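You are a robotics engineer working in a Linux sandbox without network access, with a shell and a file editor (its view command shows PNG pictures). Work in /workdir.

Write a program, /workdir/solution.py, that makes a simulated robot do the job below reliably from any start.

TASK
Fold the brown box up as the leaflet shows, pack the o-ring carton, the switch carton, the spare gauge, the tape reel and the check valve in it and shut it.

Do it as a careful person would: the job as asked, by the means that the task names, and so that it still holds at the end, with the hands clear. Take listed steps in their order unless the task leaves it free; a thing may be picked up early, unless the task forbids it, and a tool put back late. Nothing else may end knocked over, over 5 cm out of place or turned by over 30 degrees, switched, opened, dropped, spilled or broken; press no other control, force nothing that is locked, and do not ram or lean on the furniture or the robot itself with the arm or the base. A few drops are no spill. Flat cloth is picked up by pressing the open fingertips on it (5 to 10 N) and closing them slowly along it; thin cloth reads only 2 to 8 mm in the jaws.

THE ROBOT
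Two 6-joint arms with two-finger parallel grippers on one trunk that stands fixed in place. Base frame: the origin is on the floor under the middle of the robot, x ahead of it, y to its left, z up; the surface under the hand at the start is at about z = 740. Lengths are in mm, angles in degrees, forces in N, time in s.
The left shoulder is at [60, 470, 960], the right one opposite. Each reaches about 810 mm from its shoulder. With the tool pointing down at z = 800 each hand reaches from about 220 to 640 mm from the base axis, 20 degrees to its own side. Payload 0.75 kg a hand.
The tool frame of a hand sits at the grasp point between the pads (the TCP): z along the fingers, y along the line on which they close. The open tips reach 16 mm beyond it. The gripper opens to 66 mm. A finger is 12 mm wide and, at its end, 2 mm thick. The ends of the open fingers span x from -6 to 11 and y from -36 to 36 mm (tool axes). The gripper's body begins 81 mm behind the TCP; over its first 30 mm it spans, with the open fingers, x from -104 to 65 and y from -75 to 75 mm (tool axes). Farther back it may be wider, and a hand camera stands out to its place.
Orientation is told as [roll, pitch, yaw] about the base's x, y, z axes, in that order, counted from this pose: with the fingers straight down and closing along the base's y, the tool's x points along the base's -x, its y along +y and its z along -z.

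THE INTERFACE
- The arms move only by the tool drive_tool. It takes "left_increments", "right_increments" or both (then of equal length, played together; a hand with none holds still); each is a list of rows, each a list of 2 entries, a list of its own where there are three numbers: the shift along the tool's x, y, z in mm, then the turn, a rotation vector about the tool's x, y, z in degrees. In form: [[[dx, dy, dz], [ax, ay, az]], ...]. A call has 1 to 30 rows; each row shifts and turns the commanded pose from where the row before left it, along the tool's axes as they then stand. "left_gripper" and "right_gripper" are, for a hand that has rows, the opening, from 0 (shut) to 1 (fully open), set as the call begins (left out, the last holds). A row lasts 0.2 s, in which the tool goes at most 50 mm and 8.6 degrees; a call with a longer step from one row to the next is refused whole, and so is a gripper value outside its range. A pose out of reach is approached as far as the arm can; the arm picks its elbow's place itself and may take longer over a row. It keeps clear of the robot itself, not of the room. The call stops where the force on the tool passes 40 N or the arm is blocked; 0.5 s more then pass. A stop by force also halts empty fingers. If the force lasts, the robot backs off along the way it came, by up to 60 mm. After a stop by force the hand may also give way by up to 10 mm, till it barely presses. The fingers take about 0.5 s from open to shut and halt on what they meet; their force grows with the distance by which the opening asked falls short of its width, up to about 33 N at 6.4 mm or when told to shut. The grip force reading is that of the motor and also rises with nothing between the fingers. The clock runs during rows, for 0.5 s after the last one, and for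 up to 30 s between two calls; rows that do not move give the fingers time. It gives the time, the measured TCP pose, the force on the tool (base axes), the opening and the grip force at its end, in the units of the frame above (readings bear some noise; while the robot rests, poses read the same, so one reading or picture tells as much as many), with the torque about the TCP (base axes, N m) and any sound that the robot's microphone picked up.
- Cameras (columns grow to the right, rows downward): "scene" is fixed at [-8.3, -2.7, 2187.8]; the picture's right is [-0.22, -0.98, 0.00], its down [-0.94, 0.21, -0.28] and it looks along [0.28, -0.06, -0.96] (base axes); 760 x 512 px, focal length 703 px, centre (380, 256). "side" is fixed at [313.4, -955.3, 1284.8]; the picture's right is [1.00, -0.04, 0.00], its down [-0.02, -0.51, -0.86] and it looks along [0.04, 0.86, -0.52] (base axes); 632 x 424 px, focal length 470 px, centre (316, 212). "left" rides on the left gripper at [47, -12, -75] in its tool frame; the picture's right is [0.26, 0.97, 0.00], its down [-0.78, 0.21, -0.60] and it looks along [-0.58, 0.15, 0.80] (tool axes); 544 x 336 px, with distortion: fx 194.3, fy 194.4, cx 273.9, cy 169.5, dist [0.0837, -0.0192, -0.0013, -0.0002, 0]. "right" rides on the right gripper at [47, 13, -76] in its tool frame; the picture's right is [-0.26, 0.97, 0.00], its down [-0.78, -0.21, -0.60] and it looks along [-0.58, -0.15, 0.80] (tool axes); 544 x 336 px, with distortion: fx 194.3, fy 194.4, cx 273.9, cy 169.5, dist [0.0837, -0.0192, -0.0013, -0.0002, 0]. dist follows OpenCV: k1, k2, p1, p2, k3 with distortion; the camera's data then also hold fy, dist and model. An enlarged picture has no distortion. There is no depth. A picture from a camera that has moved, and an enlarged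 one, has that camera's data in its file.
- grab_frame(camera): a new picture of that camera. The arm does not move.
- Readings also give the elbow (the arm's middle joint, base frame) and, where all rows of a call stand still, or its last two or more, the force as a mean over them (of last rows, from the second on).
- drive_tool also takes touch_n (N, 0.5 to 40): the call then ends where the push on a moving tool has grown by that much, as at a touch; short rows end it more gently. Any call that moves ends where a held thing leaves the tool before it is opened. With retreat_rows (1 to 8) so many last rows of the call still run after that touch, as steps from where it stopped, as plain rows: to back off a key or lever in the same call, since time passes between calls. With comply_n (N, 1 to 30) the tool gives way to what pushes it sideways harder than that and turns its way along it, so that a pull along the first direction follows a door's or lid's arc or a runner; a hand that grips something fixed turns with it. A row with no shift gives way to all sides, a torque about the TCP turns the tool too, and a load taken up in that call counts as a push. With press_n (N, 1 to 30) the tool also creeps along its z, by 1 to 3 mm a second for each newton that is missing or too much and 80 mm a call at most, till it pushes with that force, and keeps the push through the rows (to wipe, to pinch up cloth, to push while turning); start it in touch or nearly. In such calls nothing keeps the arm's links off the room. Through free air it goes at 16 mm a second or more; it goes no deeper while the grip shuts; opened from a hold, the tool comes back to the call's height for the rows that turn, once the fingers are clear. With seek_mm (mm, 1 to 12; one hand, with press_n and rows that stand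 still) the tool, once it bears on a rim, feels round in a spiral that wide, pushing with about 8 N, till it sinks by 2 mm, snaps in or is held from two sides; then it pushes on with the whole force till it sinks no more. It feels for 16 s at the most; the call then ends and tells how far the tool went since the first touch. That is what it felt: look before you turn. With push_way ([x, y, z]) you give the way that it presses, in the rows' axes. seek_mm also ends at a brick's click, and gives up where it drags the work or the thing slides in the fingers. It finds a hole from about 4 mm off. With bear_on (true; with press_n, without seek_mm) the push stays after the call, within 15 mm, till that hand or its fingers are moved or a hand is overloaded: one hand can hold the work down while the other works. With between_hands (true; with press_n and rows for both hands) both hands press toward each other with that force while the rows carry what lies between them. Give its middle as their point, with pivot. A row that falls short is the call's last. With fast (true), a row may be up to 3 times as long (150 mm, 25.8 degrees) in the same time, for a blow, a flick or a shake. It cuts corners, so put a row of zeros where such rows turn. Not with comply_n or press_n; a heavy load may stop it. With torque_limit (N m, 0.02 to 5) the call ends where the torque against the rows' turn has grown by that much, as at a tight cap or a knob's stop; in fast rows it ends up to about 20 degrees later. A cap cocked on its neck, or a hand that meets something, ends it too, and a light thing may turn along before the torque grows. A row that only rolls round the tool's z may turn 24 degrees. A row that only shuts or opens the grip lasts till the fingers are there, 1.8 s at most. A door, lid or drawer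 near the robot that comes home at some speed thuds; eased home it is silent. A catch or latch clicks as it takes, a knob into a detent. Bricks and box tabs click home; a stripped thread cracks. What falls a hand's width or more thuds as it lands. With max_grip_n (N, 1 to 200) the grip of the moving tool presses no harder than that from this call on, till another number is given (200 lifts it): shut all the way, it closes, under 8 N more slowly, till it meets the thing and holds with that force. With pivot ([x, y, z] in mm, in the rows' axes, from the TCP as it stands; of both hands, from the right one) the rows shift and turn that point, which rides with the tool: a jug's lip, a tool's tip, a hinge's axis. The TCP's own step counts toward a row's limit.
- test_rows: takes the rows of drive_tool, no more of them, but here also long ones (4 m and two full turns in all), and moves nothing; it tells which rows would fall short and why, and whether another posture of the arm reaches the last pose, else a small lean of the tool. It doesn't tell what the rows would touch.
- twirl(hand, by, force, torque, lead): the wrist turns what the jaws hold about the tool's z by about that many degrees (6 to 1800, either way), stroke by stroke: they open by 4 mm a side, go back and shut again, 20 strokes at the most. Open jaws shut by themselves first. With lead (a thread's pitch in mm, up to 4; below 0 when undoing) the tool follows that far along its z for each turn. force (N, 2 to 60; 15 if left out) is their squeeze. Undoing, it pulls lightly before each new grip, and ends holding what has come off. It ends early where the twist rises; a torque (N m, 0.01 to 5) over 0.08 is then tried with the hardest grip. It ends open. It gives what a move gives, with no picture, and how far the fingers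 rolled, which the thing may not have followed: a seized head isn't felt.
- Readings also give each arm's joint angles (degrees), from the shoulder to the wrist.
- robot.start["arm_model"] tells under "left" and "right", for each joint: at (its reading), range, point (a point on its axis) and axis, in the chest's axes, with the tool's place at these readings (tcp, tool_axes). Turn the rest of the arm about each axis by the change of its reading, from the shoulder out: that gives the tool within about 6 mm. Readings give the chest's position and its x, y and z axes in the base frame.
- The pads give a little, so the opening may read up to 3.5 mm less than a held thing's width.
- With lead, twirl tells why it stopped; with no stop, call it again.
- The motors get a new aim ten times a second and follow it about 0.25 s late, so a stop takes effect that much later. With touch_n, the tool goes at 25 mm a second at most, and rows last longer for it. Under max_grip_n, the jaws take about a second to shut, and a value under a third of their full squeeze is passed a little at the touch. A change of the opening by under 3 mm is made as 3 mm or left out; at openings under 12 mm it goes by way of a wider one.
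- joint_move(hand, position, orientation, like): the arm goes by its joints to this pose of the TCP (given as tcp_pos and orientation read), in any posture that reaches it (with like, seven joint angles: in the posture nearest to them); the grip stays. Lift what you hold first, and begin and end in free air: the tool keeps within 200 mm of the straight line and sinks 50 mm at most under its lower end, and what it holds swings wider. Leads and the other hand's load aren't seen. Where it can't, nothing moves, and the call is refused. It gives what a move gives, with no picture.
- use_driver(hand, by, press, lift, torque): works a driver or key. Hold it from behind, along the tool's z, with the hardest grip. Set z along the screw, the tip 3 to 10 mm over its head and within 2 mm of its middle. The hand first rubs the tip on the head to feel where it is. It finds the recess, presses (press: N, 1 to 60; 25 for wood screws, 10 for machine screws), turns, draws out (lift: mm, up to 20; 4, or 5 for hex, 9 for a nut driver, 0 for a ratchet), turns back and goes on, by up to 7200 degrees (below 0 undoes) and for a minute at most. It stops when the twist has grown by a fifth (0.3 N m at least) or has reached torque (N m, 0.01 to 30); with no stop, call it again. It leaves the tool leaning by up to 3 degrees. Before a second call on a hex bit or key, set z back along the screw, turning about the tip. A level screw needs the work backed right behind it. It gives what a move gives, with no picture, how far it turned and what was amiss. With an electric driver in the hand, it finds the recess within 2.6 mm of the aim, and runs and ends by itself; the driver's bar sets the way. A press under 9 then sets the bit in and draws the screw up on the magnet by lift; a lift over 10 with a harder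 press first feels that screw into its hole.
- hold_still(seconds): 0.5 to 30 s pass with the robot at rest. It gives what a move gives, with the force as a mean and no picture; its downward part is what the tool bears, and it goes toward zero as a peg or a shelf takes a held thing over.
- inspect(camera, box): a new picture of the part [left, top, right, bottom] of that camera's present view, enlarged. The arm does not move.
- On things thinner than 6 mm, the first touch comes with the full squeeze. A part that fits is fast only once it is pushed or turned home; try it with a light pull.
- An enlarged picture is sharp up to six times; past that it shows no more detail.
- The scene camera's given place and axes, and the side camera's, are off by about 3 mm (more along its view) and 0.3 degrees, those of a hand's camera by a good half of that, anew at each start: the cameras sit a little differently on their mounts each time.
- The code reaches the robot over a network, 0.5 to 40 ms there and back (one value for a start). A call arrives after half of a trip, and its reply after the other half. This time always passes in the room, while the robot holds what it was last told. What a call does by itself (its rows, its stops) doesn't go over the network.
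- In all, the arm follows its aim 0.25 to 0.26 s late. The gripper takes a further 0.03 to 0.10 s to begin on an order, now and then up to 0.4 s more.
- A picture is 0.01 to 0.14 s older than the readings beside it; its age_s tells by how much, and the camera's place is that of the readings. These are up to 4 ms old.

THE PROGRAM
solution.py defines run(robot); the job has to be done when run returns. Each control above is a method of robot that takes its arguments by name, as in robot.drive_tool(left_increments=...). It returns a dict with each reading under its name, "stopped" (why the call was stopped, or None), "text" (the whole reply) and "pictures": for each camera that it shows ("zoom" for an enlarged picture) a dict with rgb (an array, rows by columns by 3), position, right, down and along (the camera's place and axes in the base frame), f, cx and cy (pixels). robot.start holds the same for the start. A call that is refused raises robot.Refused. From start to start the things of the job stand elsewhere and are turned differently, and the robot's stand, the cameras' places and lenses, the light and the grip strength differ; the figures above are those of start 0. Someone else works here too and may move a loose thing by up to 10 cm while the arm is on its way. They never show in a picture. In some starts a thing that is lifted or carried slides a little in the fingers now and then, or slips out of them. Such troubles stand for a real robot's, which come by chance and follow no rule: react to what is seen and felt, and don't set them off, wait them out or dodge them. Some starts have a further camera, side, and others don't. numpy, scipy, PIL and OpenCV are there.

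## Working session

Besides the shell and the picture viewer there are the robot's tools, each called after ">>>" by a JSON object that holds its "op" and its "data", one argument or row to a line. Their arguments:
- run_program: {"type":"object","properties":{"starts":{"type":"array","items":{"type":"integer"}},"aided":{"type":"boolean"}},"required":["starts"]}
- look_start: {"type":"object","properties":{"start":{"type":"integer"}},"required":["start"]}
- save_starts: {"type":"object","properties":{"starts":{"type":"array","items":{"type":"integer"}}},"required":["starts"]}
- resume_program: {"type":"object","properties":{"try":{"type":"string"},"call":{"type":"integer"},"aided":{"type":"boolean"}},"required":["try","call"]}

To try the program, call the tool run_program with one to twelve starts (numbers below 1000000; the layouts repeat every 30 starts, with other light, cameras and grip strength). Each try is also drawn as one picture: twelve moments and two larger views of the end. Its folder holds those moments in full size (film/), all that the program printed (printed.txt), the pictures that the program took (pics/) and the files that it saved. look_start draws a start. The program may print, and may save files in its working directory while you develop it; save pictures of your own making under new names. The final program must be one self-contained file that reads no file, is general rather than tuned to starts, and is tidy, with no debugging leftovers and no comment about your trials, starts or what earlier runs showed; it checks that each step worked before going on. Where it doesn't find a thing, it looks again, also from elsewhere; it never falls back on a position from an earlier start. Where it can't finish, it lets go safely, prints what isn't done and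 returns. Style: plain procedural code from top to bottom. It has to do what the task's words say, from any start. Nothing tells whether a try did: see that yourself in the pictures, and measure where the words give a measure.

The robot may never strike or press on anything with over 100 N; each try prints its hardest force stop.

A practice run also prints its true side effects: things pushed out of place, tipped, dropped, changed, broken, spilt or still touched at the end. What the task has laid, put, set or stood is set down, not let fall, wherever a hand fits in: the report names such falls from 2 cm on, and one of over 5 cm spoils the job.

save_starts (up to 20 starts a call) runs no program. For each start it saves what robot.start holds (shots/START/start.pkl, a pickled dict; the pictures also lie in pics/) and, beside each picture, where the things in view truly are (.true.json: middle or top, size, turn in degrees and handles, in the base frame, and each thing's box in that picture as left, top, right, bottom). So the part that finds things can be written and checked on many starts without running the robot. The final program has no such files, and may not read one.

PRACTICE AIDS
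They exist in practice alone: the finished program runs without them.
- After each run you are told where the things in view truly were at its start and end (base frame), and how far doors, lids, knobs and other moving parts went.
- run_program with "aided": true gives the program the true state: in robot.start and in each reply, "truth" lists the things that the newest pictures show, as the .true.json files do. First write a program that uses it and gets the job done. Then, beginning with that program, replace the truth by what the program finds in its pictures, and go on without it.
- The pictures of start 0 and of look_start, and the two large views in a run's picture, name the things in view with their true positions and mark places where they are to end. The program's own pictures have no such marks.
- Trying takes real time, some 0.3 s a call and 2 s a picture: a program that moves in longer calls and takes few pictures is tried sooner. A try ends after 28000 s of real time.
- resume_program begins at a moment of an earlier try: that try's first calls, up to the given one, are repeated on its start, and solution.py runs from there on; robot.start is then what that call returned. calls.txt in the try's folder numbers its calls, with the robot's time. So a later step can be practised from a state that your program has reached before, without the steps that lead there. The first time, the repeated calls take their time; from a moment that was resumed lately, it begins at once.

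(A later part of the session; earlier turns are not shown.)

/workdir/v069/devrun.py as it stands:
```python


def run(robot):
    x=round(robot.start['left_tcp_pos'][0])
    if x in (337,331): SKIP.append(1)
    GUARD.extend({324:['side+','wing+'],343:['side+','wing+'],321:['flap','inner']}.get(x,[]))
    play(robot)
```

```bash
cd /workdir; sed -n '/done packing/,$p' runs/069_start3/log.txt | cut -c1-175 | head -64
```

```text
#### done packing t=1876 real 3801 S+=91 FE+=90 front=90 rim=94 BE+=91 W+=98 inner=85 flap=71 FE-=90 S-=91 W-=91 BE-=93
== saved s5 at call 870
lid 0.05 [0, 50, 0] [0, 57, 0]
   close 0.01 0.14
look74 l 56 [-0.   0.   0.1  0.  -0.   0.1] err [-1.9 -0.7 -0.4] rim=90(94) inner=90(85)
rim l d [-0.6  2.3 -0.3] rot [ 1.4 -2.2 -1.8] F [ 3.1 -6.  19.9] w 0.0 0.1 |  box [382.  38. 743. 180.]
lift 0.95 right [0, 0, 14, 1]
   close 0.01 0.00
look75 r 21 [-0.   0.1  0.1  0.1 -0.1  0.4] err [-1.8 -1.4 -0.2] rim=90(94) inner=90(85)
grip r d [ 0.8  1.2 -0.8] rot [-0.1 -0.   0.1] F [-1.8 -0.5  1.2] w 2.4 14.2 | flap=68 box [ 382.   38.  742. -180.]
up r d [ 1.3 -2.6 -0.6] rot [-0.2 -0.  -0.4] F [-3.5 -6.5 -0.6] w 2.4 13.8 | rim=95 inner=84 lid=12 flap=60 box [ 382.   39.  742. -180.]
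under r d [-0.3 -1.3 -1.5] rot [-0.3  0.1  0.3] F [-2.4 -1.1  1.7] w 0.0 25.8 | lid=-0 flap=64 box [ 382.   40.  741. -180.]
push r d [-0.7 -0.5 -1.4] rot [-0.1  0.4 -0.1] F [-0.1 -1.6 -2.7] w 0.0 25.7 | lid=10 box [ 382.   40.  742. -180.]
push r d [-1.6  0.  -1.3] rot [-0.1  0.1  0.3] F [-2.5 -3.1  0.3] w 0.0 25.6 | 
push r d [1.  0.6 2.3] rot [ 0.1 -0.3 -0.2] F [-1.6 -3.7  4.1] w 0.0 25.5 | lid=34 back=90 box [ 382.   40.  741. -180.]
push r d [ 1.  -2.6 -1. ] rot [-0.4 -0.6  0.3] F [-2.4 -4.9  2.7] w 0.0 25.8 | lid=55
near l d [0.4 0.2 0.6] rot [-0.1  0.1  0.1] F [-2.7  1.8  0.5] w 0.0 0.1 | BE+=92
left r d [ 0.9 -1.9 -0.1] rot [-0.1 -0.2 -0. ] F [ 2.3  2.2 -0.3] w 0.0 25.8 | 
pressed r d [ 0.8 -3.9  2.3] rot [-1.3 -2.2  2. ] F [-1.1  1.1 17.4] w 0.0 25.4 | lid=91 back=88 BE-=91 box [ 382.   41.  741. -180.]
end r d [-1.3 -0.4 -0.6] rot [-0.1  0.1  0.3] F [ 0.5 -1.3 -2. ] w 0.0 26.0 | BE+=90 lid=58 back=81 flap=34 box [ 382.   42.  741. -180.]
   hidden 0.48
   hidden 0.48
look76 ls 182 [-0.  -0.   0.1 -0.1  0.  -0.1] err [-3.  -0.4 -0.1] BE+=94(90) rim=90(95) inner=90(84) back=49(81) lid=54(58)
lid 0.0 [0, 50, 0] [0, 57, 0]
   close 0.00 0.13
look77 l 58 [-0.  -0.1  0.  -0.1  0.  -0. ] err [-2.8 -0.8 -0.1] BE+=94(90) rim=90(95) inner=90(84) back=51(81) lid=54(58) flap=25(34)
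rim l d [ 0.   2.4 -0.5] rot [ 1.6 -1.5 -1.8] F [ 3.4 -5.8 19. ] w 0.0 6.2 |  box [ 382.   42.  743. -180.]
under r d [-0.5  0.1 -1.3] rot [-0.  -0.1  0.2] F [-2.1 -1.7  1.8] w 0.0 25.6 | lid=50 back=51 box [ 382.   43.  741. -180.]
push r d [ 0.4  0.6 -0.6] rot [-0.  -0.2  0. ] F [-0.6 -1.1 -2.4] w 0.0 25.5 | 
push r d [-0.  -1.1 -1.7] rot [-0.3 -0.  -0. ] F [-2.6 -3.7  1.2] w 0.0 26.1 | lid=56 back=88 box [ 381.   43.  741. -180.]
push r d [-1.2  0.1 -1.7] rot [-0.1 -0.3  0.6] F [-2.4 -3.3  0.7] w 0.0 26.4 | lid=62 back=84
push r d [-1.1 -0.4 -1.9] rot [-0.3 -0.4  0.4] F [-2.3 -3.6  1.3] w 0.0 25.7 | lid=66
near l d [ 0.2  0.1 -0.2] rot [-0.1 -0.3 -0.1] F [ 2.3 -1.3 -1.6] w 0.0 6.3 | BE-=90
tucked l d [3.8 3.9 0.3] rot [-0.2  0.4  1.1] F [-2.1  9.4  1.5] w 0.0 6.7 | lid=72 flap=88 box [384.  30. 741. 179.]
 r d [-3.6 -0.1 -5.5] rot [-0.7 -0.6  1.1] F [-0.9 -5.1  4. ] w 0.0 26.1 | 
in l d [-3.7 -7.1  2.7] rot [-0.8  0.1  0. ] F [ 2.  -1.5 -2.5] w 0.0 6.1 | W+=97 lid=86 back=89 flap=48 box [382.  18. 741. 180.]
left r d [-3.1  0.5 -2.5] rot [-0.1 -0.5  0.7] F [-2.1 -2.5  2.2] w 0.0 25.9 | W-=90
pressed r d [-2.6 -0.1  2.1] rot [-1.  -1.7  2.3] F [-2.   1.7 17.6] w 0.0 25.2 | lid=91 flap=-4
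end r d [-2.8  1.4 -1. ] rot [ 0.2 -0.1  0.3] F [ 1.2  0.  -2.7] w 0.0 25.7 | lid=64 flap=21 box [383.  18. 741. 180.]
   hidden 0.49
   hidden 0.48
look78 ls 155 [-0.  -0.   0.   0.1 -0.   0. ] err [-3.4 -0.8 -0.2] BE+=94(89) BE-=94(90) rim=90(94) inner=90(85) back=51(88) lid=55(64)
lid 0.0 [0, 50, 0] [0, 57, 0]
   close 0.00 0.15
look79 l 50 [ 0.   0.   0.  -0.1  0.  -0.1] err [-3.3 -0.9 -0.3] BE+=94(89) BE-=94(90) rim=90(94) inner=90(85) back=51(88) flap=25(21)
rim l d [-2.4  0.8 -1.1] rot [ 1.9 -2.5 -2.4] F [ 2.9 -5.4 18.8] w 0.0 10.0 | lid=53 box [ 382.   18.  742. -180.]
under r d [-1.5 -0.6 -0.6] rot [-0.3 -0.2  0.1] F [-2.2 -1.6  1.1] w 0.0 25.9 | back=52 box [ 382.   19.  741. -180.]
push r d [-1.7  1.2 -0.7] rot [0.  0.1 0.1] F [-0.4 -0.4 -2.3] w 0.0 26.3 | 
push r d [-0.8 -0.4 -1.6] rot [-0.2 -0.3  0.2] F [-2.9 -3.8  1.6] w 0.0 26.0 | lid=60 back=87
push r d [-2.9 -0.  -2. ] rot [-0.5 -0.1  0.4] F [ 0.5 -0.6 -1.9] w 0.0 26.2 | lid=64 back=84
push r d [-3.5  1.  -1.4] rot [-0.4 -0.1  0.6] F [-2.7 -2.9  1.7] w 0.0 26.1 | lid=66
near l d [ 0.2  1.3 -1.9] rot [0.3 0.1 0.3] F [ 0.6 -0.5  0.9] w 0.0 10.7 | lid=66
tucked l d [-5.8 -6.7  3.7] rot [-0.9  0.8  0. ] F [-2.4  3.1  2. ] w 0.0 10.3 | lid=77 back=86 flap=29 box [ 382.    2.  741. -180.]
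 r d [-6.8  1.3 -4.5] rot [-0.5 -0.2  1.1] F [-0.5 -1.   0.9] w 0.0 25.8 | 
in l d [-4.8 -7.7  3.7] rot [-0.8  0.2 -0.4] F [ 2.6 -2.  -1.8] w 0.0 9.7 | lid=88 back=89 box [ 382.    1.  741. -180.]
left r d [-3. -0. -3.] rot [-0.4 -0.1  0.6] F [-2.3 -3.7  1.8] w 0.0 25.7 | lid=86
pressed r d [-3.7 -0.1  1.9] rot [-0.9 -1.8  2.3] F [-1.7  1.7 17.4] w 0.0 25.3 | lid=90 flap=-4
end r d [-4.5  2.   0.3] rot [ 0.1 -0.1  0.7] F [-0.4 -0.6 -2.2] w 0.0 25.7 | lid=63 flap=20
   hidden 0.49
   hidden 0.49
look80 ls 167 [0.  0.  0.  0.1 0.1 0.1] err [-3.3 -0.9 -0.2] BE+=94(90) BE-=94(90) rim=90(95) inner=90(85) back=50(90) lid=56(63)
lid 0.0 [0, 50, 0] [0, 57, 0]
   close 0.00 0.19
look81 l 58 [-0.  -0.   0.  -0.1  0.1 -0.1] err [-3.2 -1.2 -0.1] BE+=94(90) BE-=94(90) rim=90(95) inner=90(85) back=51(90) flap=25(20)
```

```bash
cd /workdir; ls; wc -l core.py box.py plan.py see.py find.py ops.py pack.py lid.py main.py dev.py devrun.py; cat mkdev.sh
```

```text
box.py
box_063.py
boxpose.json
calres.pkl
conc.py
core.py
dev.py
devrun.py
find.py
geo_fit.py
idfit.py
lab.py
lib.py
lid.py
lid_063.py
loader.py
main.py
mkdev.sh
mont.py
o1.txt
o2.txt
ops.py
ops_063.py
ops_pinch_old.py
ops_sweep_old.py
opt2d.py
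pack.py
pics
plan.py
runs
see.py
see_063.py
shots
sim2d.py
solution.py
start0
t1.py
t10.py
t11.py
t12.py
t13.py
t14.py
t15.py
t16.py
t17.py
t18.py
t19.py
t2.py
t20.py
t21.py
t22.py
t23.py
t24.py
t25.py
t26.py
t27.py
t28.py
t29.py
t3.py
t4.py
t5.py
t6.py
t7.py
t8.py
t9.py
tools.py
v
v066
v069
   235 core.py
   237 box.py
    97 plan.py
   262 see.py
   164 find.py
   486 ops.py
   122 pack.py
   212 lid.py
   231 main.py
   122 dev.py
     7 devrun.py
  2175 total
cd /workdir; cat core.py box.py plan.py see.py find.py ops.py pack.py lid.py main.py dev.py devrun.py > solution.py
```

```bash
cd /workdir; cat core.py main.py
```

```text
import re
from types import SimpleNamespace

import cv2
import numpy as np
from scipy.optimize import least_squares
from scipy.spatial import ConvexHull, cKDTree
from scipy.spatial.transform import Rotation

HANDS = ("left", "right")
SHOULDER = {"left": np.array([60.0, 470.0, 960.0]), "right": np.array([60.0, -470.0, 960.0])}
SENSE = {"left": -1.0, "right": 1.0}
DOWN = np.diag([-1.0, 1.0, -1.0])
TIP = np.array([2.5, 0.0, 16.0])
UP = np.array([0.0, 0.0, 1.0])
STIFFNESS = np.array([43.0, 265.0, 227.0, 10.4, 37.0, 10.4])
TABLE = 740.0

S = SimpleNamespace()


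class Trouble(Exception):
    """A step that cannot be finished."""


def unit(v):
    v = np.asarray(v, float)
    return v / np.linalg.norm(v)


def turn(axis, degrees):
    return cv2.Rodrigues(np.asarray(axis, float) * np.radians(degrees))[0]


def rot_y(a):
    c, s = np.cos(a), np.sin(a)
    return np.array([[c, 0, s], [0, 1, 0], [-s, 0, c]])


def rot_z(a):
    c, s = np.cos(a), np.sin(a)
    return np.array([[c, -s, 0], [s, c, 0], [0, 0, 1]])


def rotvec(R):
    return Rotation.from_matrix(R).as_rotvec()


def wrap(degrees):
    return (degrees + 180.0) % 360.0 - 180.0


def frame(z, y):
    """Tool axes with the fingers along z, closing as nearly as may be along y."""
    z = unit(z)
    y = np.asarray(y, float)
    y = unit(y - (y @ z) * z)
    return np.column_stack([np.cross(y, z), y, z])


def lean(azimuth, tilt, roll=0.0):
    """Tool axes with the fingers leaning from straight down toward an azimuth."""
    a, t, r = np.radians([azimuth, tilt, roll])
    return rot_z(a) @ rot_y(-t) @ DOWN @ rot_z(r)


def forward(hand, q):
    """Fingertip pose, and the elbow's and wrist's places, at these joint angles."""
    a = np.radians(q)
    waist = rot_z(SENSE[hand] * a[0])
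    fore = waist @ rot_y(a[1] + a[2])
    R = fore @ rot_z(SENSE[hand] * a[3]) @ rot_y(a[4]) @ rot_z(SENSE[hand] * a[5])
    elbow = SHOULDER[hand] + waist @ rot_y(a[1]) @ [59.5, 0.0, 300.0]
    wrist = elbow + 300.0 * fore[:, 2]
    return wrist + 200.0 * R[:, 2] + R @ TIP, R, elbow, wrist


def inverse(hand, p, R):
    """Joint angles for a fingertip pose, elbow up; also the shoulder-to-wrist span."""
    w = p - R @ TIP - 200.0 * R[:, 2] - SHOULDER[hand]
    azimuth, span = np.arctan2(w[1], w[0]), np.linalg.norm(w)
    upper, kink = np.hypot(300.0, 59.5), np.arctan2(59.5, 300.0)
    bend = np.arccos(np.clip((span**2 - upper**2 - 300.0**2) / (600.0 * upper), -1, 1))
    lift = np.arctan2(np.hypot(w[0], w[1]), w[2]) - kink
    lift -= np.arctan2(300.0 * np.sin(bend), upper + 300.0 * np.cos(bend))
    M = (rot_z(azimuth) @ rot_y(lift + bend + kink)).T @ R
    s = SENSE[hand]
    q = [s * azimuth, lift, bend + kink, s * np.arctan2(M[1, 2], M[0, 2]),
         np.arccos(np.clip(M[2, 2], -1, 1)), s * np.arctan2(M[2, 1], -M[2, 0])]
    return np.degrees(q), span


def sag_and_play(q):
    """How far each joint rests from its aim under gravity, and its friction's dead band."""
    a = np.radians(q)
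    fore = np.sin(a[1] + a[2])
    hand = fore * np.cos(a[4]) + np.cos(a[1] + a[2]) * np.sin(a[4]) * np.cos(a[3])
    lift = 0.87 * np.sin(a[1]) + 0.95 * fore + 0.15 * hand - 0.12
    sag = np.array([0, lift, 0.37 * fore + 0.16 * hand + 0.25, 0, 0, 0])
    return sag, np.array([0.24, 0.25 + 0.38 * lift, 0.4, 0.09, 0.06, 0.28])


def give(hand, q, force):
    """The joints' deflection (degrees) at which the fingertip pushes with this force."""
    p = forward(hand, q)[0]
    levers = np.array([forward(hand, q + 0.01 * e)[0] - p for e in np.eye(6)])
    return np.degrees(levers @ force / np.radians(0.01) / 1000.0 / STIFFNESS)


def read_joints(hand):
    R = Rotation.from_euler("xyz", S.reply[hand + "_orientation"], degrees=True).as_matrix() @ DOWN
    return inverse(hand, np.array(S.reply[hand + "_tcp_pos"]) + R @ TIP, R)[0]


def true_pose(hand, q):
    return forward(hand, q + S.offset[hand])[:2]


def joints_for(hand, p, R):
    return inverse(hand, p, R)[0] - S.offset[hand]


def where(hand):
    """Where the fingertips are now."""
    return true_pose(hand, read_joints(hand))


def take_over(hand):
    """Start steering a hand from where it is, by giving it a command that is known exactly."""
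    q = read_joints(hand)
    p, R = forward(hand, q - sag_and_play(q)[0])[:2]
    try:
        S.reply = S.robot.joint_move(hand=hand, position=(p - R @ TIP).tolist(),
                                     orientation=Rotation.from_matrix(R @ DOWN).as_euler("xyz", degrees=True).tolist())
        heard(S.reply)
    except S.robot.Refused as refusal:
        print(f"The {hand} hand goes on from its reading: {refusal}")
    q = read_joints(hand)
    S.arm[hand] = SimpleNamespace(command=(p, R), wish=q, way=np.zeros(6), trim=np.zeros(6),
                                  goal=(*true_pose(hand, q), np.zeros(3)))


def begin(robot):
    S.robot, S.reply, S.arm, S.clicks, S.setbacks, S.chance = robot, robot.start, {}, 0, 0, np.random.default_rng(1)
    S.offset = {hand: np.zeros(6) for hand in HANDS}
    for hand in HANDS:
        take_over(hand)


def line(start, end, pace):
    """Steps (place, axes, push), one for each row, on the straight way between two steps."""
    spin = rotvec(end[1] @ start[1].T)
    n = int(np.ceil(max(1, np.linalg.norm(end[0] - start[0]) / pace,
                        np.linalg.norm(end[2] - start[2]) / 2.5,
                        np.degrees(np.linalg.norm(spin)) / min(6.0, 0.6 * pace + 1.0))))
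    return [(start[0] + (end[0] - start[0]) * k / n, cv2.Rodrigues(spin * k / n)[0] @ start[1],
             start[2] + (end[2] - start[2]) * k / n) for k in range(1, n + 1)]


def route(hand, points, pace=25.0):
    """Steps from the hand's goal through points: (place, axes, push); None keeps what was."""
    steps = [S.arm[hand].goal]
    for point in points:
        point = (point + (None, None))[:3] if isinstance(point, tuple) else (point, None, None)
        end = tuple(old if new is None else np.asarray(new, float) for old, new in zip(steps[-1], point))
        steps += line(steps[-1], end, pace)
    return steps[1:]


def row_for(hand, step):
    """The row that brings the hand to its next step, allowing for sag and friction."""
    arm = S.arm[hand]
    q = joints_for(hand, step[0], step[1])
    wish = q + give(hand, q, step[2]) if step[2].any() else q
    arm.way = np.clip(arm.way + (wish - arm.wish) / 0.05, -1, 1)
    sag, play = sag_and_play(q)
    p, R = forward(hand, wish - sag + play * arm.way + arm.trim)[:2]
    p0, R0 = arm.command
    arm.command, arm.wish, arm.goal = (p, R), wish, step
    return [(R0.T @ (p - R @ TIP - p0 + R0 @ TIP)).tolist(), np.degrees(rotvec(R0.T @ R)).tolist()]


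def drive(paths, grips=None, wait=2, **options):
    """Play steps for one hand or both; grips are openings in mm."""
    count, losses = max(len(path) for path in paths.values()) + wait, 0
    paths = {hand: path or [S.arm[hand].goal] for hand, path in paths.items()}
    while count > 0:
        paths = {hand: path + path[-1:] * (count - len(path)) for hand, path in paths.items()}
        goals = {hand: [S.arm[hand].goal] for hand in HANDS}
        call = {hand + "_increments": [row_for(hand, step) for step in path[:30]] for hand, path in paths.items()}
        call.update({hand + "_gripper": opening / 66.0 for hand, opening in (grips or {}).items()})
        S.reply = S.robot.drive_tool(**call, **options)
        heard(S.reply)
        S.clicks += S.reply["text"].count("click")
        stopped = S.reply["stopped"] or ("a pose is out of reach" if "out of reach" in S.reply["text"] else "")
        if not stopped:
            paths, count = {hand: path[30:] for hand, path in paths.items()}, count - 30
            continue
        for hand in HANDS:
            take_over(hand)
        losses += 1
        if "left the tool" not in stopped or losses > 4:
            raise Trouble(stopped)
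        row = min(int(re.search(r"\d+", stopped).group()), count) - 1
        paths = {**goals, **{hand: path[row:] for hand, path in paths.items()}}
        paths = {hand: line(S.arm[hand].goal, path[0], 25.0) + path[1:] for hand, path in paths.items()}
        count = max(len(path) for path in paths.values()) + 1


def heard(reply):
    pass


def move(hand, *points, pace=25.0, grip=None, wait=2, **options):
    drive({hand: route(hand, points, pace)}, None if grip is None else {hand: grip}, wait, **options)


def swing(hand, pose, pace=5.0):
    """Poses on the way that the joints take to a pose."""
    a, b = joints_for(hand, *S.arm[hand].goal[:2]), joints_for(hand, *pose)
    n = int(np.ceil(max(1, np.max(np.abs(b - a) / np.array([0.6, 0.6, 0.8, 1, 0.8, 1])) / pace)))
    poses = [true_pose(hand, a + (b - a) * k / n) for k in range(1, n)] + [pose]
    return route(hand, poses, 36.0)


def settle(hand, within=0.8, tries=2):
    """In free air, take up what the hand still lacks of its goal."""
    arm = S.arm[hand]
    for _ in range(tries):
        if np.linalg.norm(where(hand)[0] - arm.goal[0]) < within:
            return
        q = read_joints(hand)
        arm.trim += np.clip(arm.wish - q, -1.5, 1.5)
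        arm.wish = q
        drive({hand: [arm.goal]})


def facing():
    """1 where the lid lies to the robot's right, -1 where it lies to its left."""
    return -np.sign(np.cos(np.radians(S.box["yaw"])))


def pair(name):
    """The far and the near one of two like panels."""
    return (name + "-", name + "+")[::int(facing())]


def station(name=None):
    """Where the box is best worked on: in the middle, or off to one side for its long creases."""
    x, y = max(372, S.table.front + 76), 10
    if name and "ear" in name and name == pair(name[:-1])[1]:
        x = max(x, 408)
    if name and name[:-1] in ("side", "wing"):
        x, y = 405, 110
        if name == pair(name[:-1])[1] and not started(name):
            x, y = max(408, S.table.front + 125 + WIDTH[name]), 90
    return x, y * facing(), 90 + 90 * facing()


def work_zone():
    """The part of the table that the box is going to cover."""
    names = [None, *pair("side"), *pair("wing")]
    return footprint([S.box] + [{**S.box, **dict(zip(POSE, station(name)))} for name in names])


def clear_table():
    """Put aside the things that lie where the box is to be worked on."""
    for _ in range(12):
        find_things()
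        zone = work_zone()
        close = [name for name, place in S.things.items() if (zone[:, :2] @ place[:2] + zone[:, 2]).max() < 62]
        if not close:
            return
        plans = {name: plan_carry(name, free_places(name, zone), False) for name in close}
        name = min(close, key=lambda name: plans[name][0])
        attempt(carry, name, plans[name], 40)
    raise Trouble("things lie in the way")


def bring(goal, plan):
    """Drag the box to the best place near a station, unless the next step's plan is as good where it lies."""
    def cost(x, y, yaw):
        lying, S.box = S.box, {**S.box, "x": x, "y": y, "yaw": yaw}
        zone = footprint([S.box])
        total = plan()[0] + shortfall((S.leaflet[:, :2] @ zone[:, :2].T + zone[:, 2]).max(1).min(), 5, 20)
        S.box = lying
        return total
    for tries in range(4):
        pose = np.array([S.box[name] for name in POSE])
        here = cost(*pose) + S.setbacks // 2 if (abs(wrap(pose - goal)) < (45, 50, 7 + tries)).all() else np.inf
        if here < 2:
            return
        there, shift = min((cost(goal[0] + shift, *goal[1:]) + abs(shift) / 30, shift) for shift in (-12, 0, 15, 30))
        if here < there + 1 + tries:
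            return
        clear_table()
        attempt(drag, goal[0] + shift, *goal[1:])
        look_over()


def retreat():
    """Let go of whatever is held, and draw both hands off the work."""
    for hand in sorted(HANDS, key=opening, reverse=True):
        for _ in range(3):
            p, R, _ = S.arm[hand].goal
            try:
                if p[2] < 900:
                    move(hand, (p, R, REST), grip=min(66, opening(hand) + 16) if opening(hand) > 1 else 0, wait=4, max_grip_n=200)
                    move(hand, p - 25 * R[:, 2], p - 25 * R[:, 2] + 50 * UP, pace=10)
                break
            except Trouble as trouble:
                print("While drawing back:", trouble)


def attempt(action, *arguments):
    """Do one action; where it is stopped, draw back so that it can be tried in another way."""
    try:
        result = action(*arguments)
        S.setbacks = 0
        return result
    except Trouble as trouble:
        print(f"{action.__name__} was stopped: {trouble}")
        S.setbacks += 1
        retreat()


def start_panel(name):
    """Pinch a panel till it stands off the table."""
    for _ in range(14):
        if started(name):
            return
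        bring(station(name), lambda: plan_pinch(name))
        attempt(pinch, name)
        look_over()
    raise Trouble(f"the {name} panel does not come off the table")


def raise_panel(name, far, least):
    """Bend a panel so far, again and again, till it rests at the least angle that will do."""
    for tries in range(7):
        if S.box[name] >= least - tries:
            return
        start_panel(name)
        bring(station(name), lambda: plan_bend(name, {name: far}))
        attempt(bend, name, {name: min(170, far + 4 * tries)})
        look_over(*family(name))
        if S.box[name] < 35:
            S.box.update(dict.fromkeys(family(name), 0.0))
    raise Trouble(f"the {name} panel does not stay up")


def turn_ear(name):
    """Turn an ear in till it rests square."""
    for _ in range(7):
        if S.box[name] >= 86:
            return
        if S.box[name] < 55:
            bring(station(name), lambda: plan_ear(name, 150))
            attempt(fold_ear, name, 150)
        else:
            bring(station(name), lambda: plan_squeeze(name))
            attempt(squeeze_ear, name)
        look_over(PANELS[name][0], name)
    raise Trouble(f"the {name} does not stay in")


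def raise_sides():
    clear_table()
    far, near = pair("side")
    start_panel(near)
    for name in (far, near):
        raise_panel(name, 166, 84)


def turn_ears():
    for names in zip(pair("front ear"), pair("back ear")):
        for name in names:
            turn_ear(name)


def lock_front():
    """Roll the front wall over the ears till its tabs are heard to go home."""
    S.clicks = 0
    for _ in range(6):
        start_panel("inner")
        bring(station(), plan_roll)
        attempt(roll_front)
        S.box.update(front=90.0, rim=90.0, inner=90.0)
        look_over("front")
        if S.clicks >= 2 and S.box["front"] > 80:
            S.box["front"] = 90.0
            return
        S.box.update(dict.fromkeys(family("front"), 0.0) if S.box["front"] < 25 else {"rim": 54.0, "inner": 60.0})
    raise Trouble("the tabs of the front wall are not home")


def raise_lid_edges():
    far, near = pair("wing")
    start_panel(near)
    for name, reach, least in ((far, 170, 87), (near, 170, 87), ("flap", 130, 60)):
        raise_panel(name, reach, least)


def packed(name):
    """Whether a thing was last seen inside the box's walls."""
    if name not in S.things:
        return False
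    local = (body(name, *S.things[name]) - box_point(0, 0)) @ rot_z(np.radians(S.box["yaw"]))
    return abs(local[:, 0]).max() < 94 and -73 < local[:, 1].min() and local[:, 1].max() < 86


def pack():
    """Put the things in the box one by one, till all are seen to lie in it."""
    bring(station(), plan_lid)
    laid = set()
    for _ in range(18):
        find_things()
        loose = [name for name in THINGS if name not in laid or not packed(name)]
        if not loose:
            return
        for name in [name for name in loose if name in S.things][:1]:
            plan = plan_carry(name, box_places(name), True)
            if plan[0] > 5 and packed(name):
                laid.add(name)
                continue
            if plan[0] > 5:
                plan = min(plan, plan_carry(name, free_places(name, work_zone()), False), key=lambda plan: plan[0])
            laid = laid | {name} if attempt(carry, name, plan, 72) else laid - {name}
        look_over()
    raise Trouble("not in the box: " + ", ".join(name for name in THINGS if not packed(name)))


def shut():
    """Bring the lid over till it is seen to stay shut."""
    S.things = {}
    for _ in range(6):
        attempt(press_lid if S.box["lid"] > 60 else shut_lid)
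        attempt(look_at_lid)
        if S.box["back"] + S.box["lid"] > 170:
            return
    raise Trouble("the lid does not stay shut")


STEPS = [("finding the blank", calibrate), ("raising the sides", raise_sides), ("turning the ears in", turn_ears),
         ("locking the front wall", lock_front), ("creasing the lid's wings and flap", raise_lid_edges),
         ("packing", pack), ("shutting the lid", shut)]


def run(robot):
    S.reply = robot.start
    note_mounts(robot.start)
    begin(robot)
    todo, failures = list(STEPS), 0
    while todo and failures < 3:
        try:
            todo[0][1]()
            todo.pop(0)
        except (Trouble, robot.Refused) as trouble:
            print(f"Trouble while {todo[0][0]}: {trouble}")
            failures += 1
            retreat()
    try:
        park()
    except Trouble as trouble:
        print("While taking the hands away:", trouble)
    print("Not done: " + ", ".join(what for what, _ in todo) if todo else "The box is folded, packed and shut.")
```

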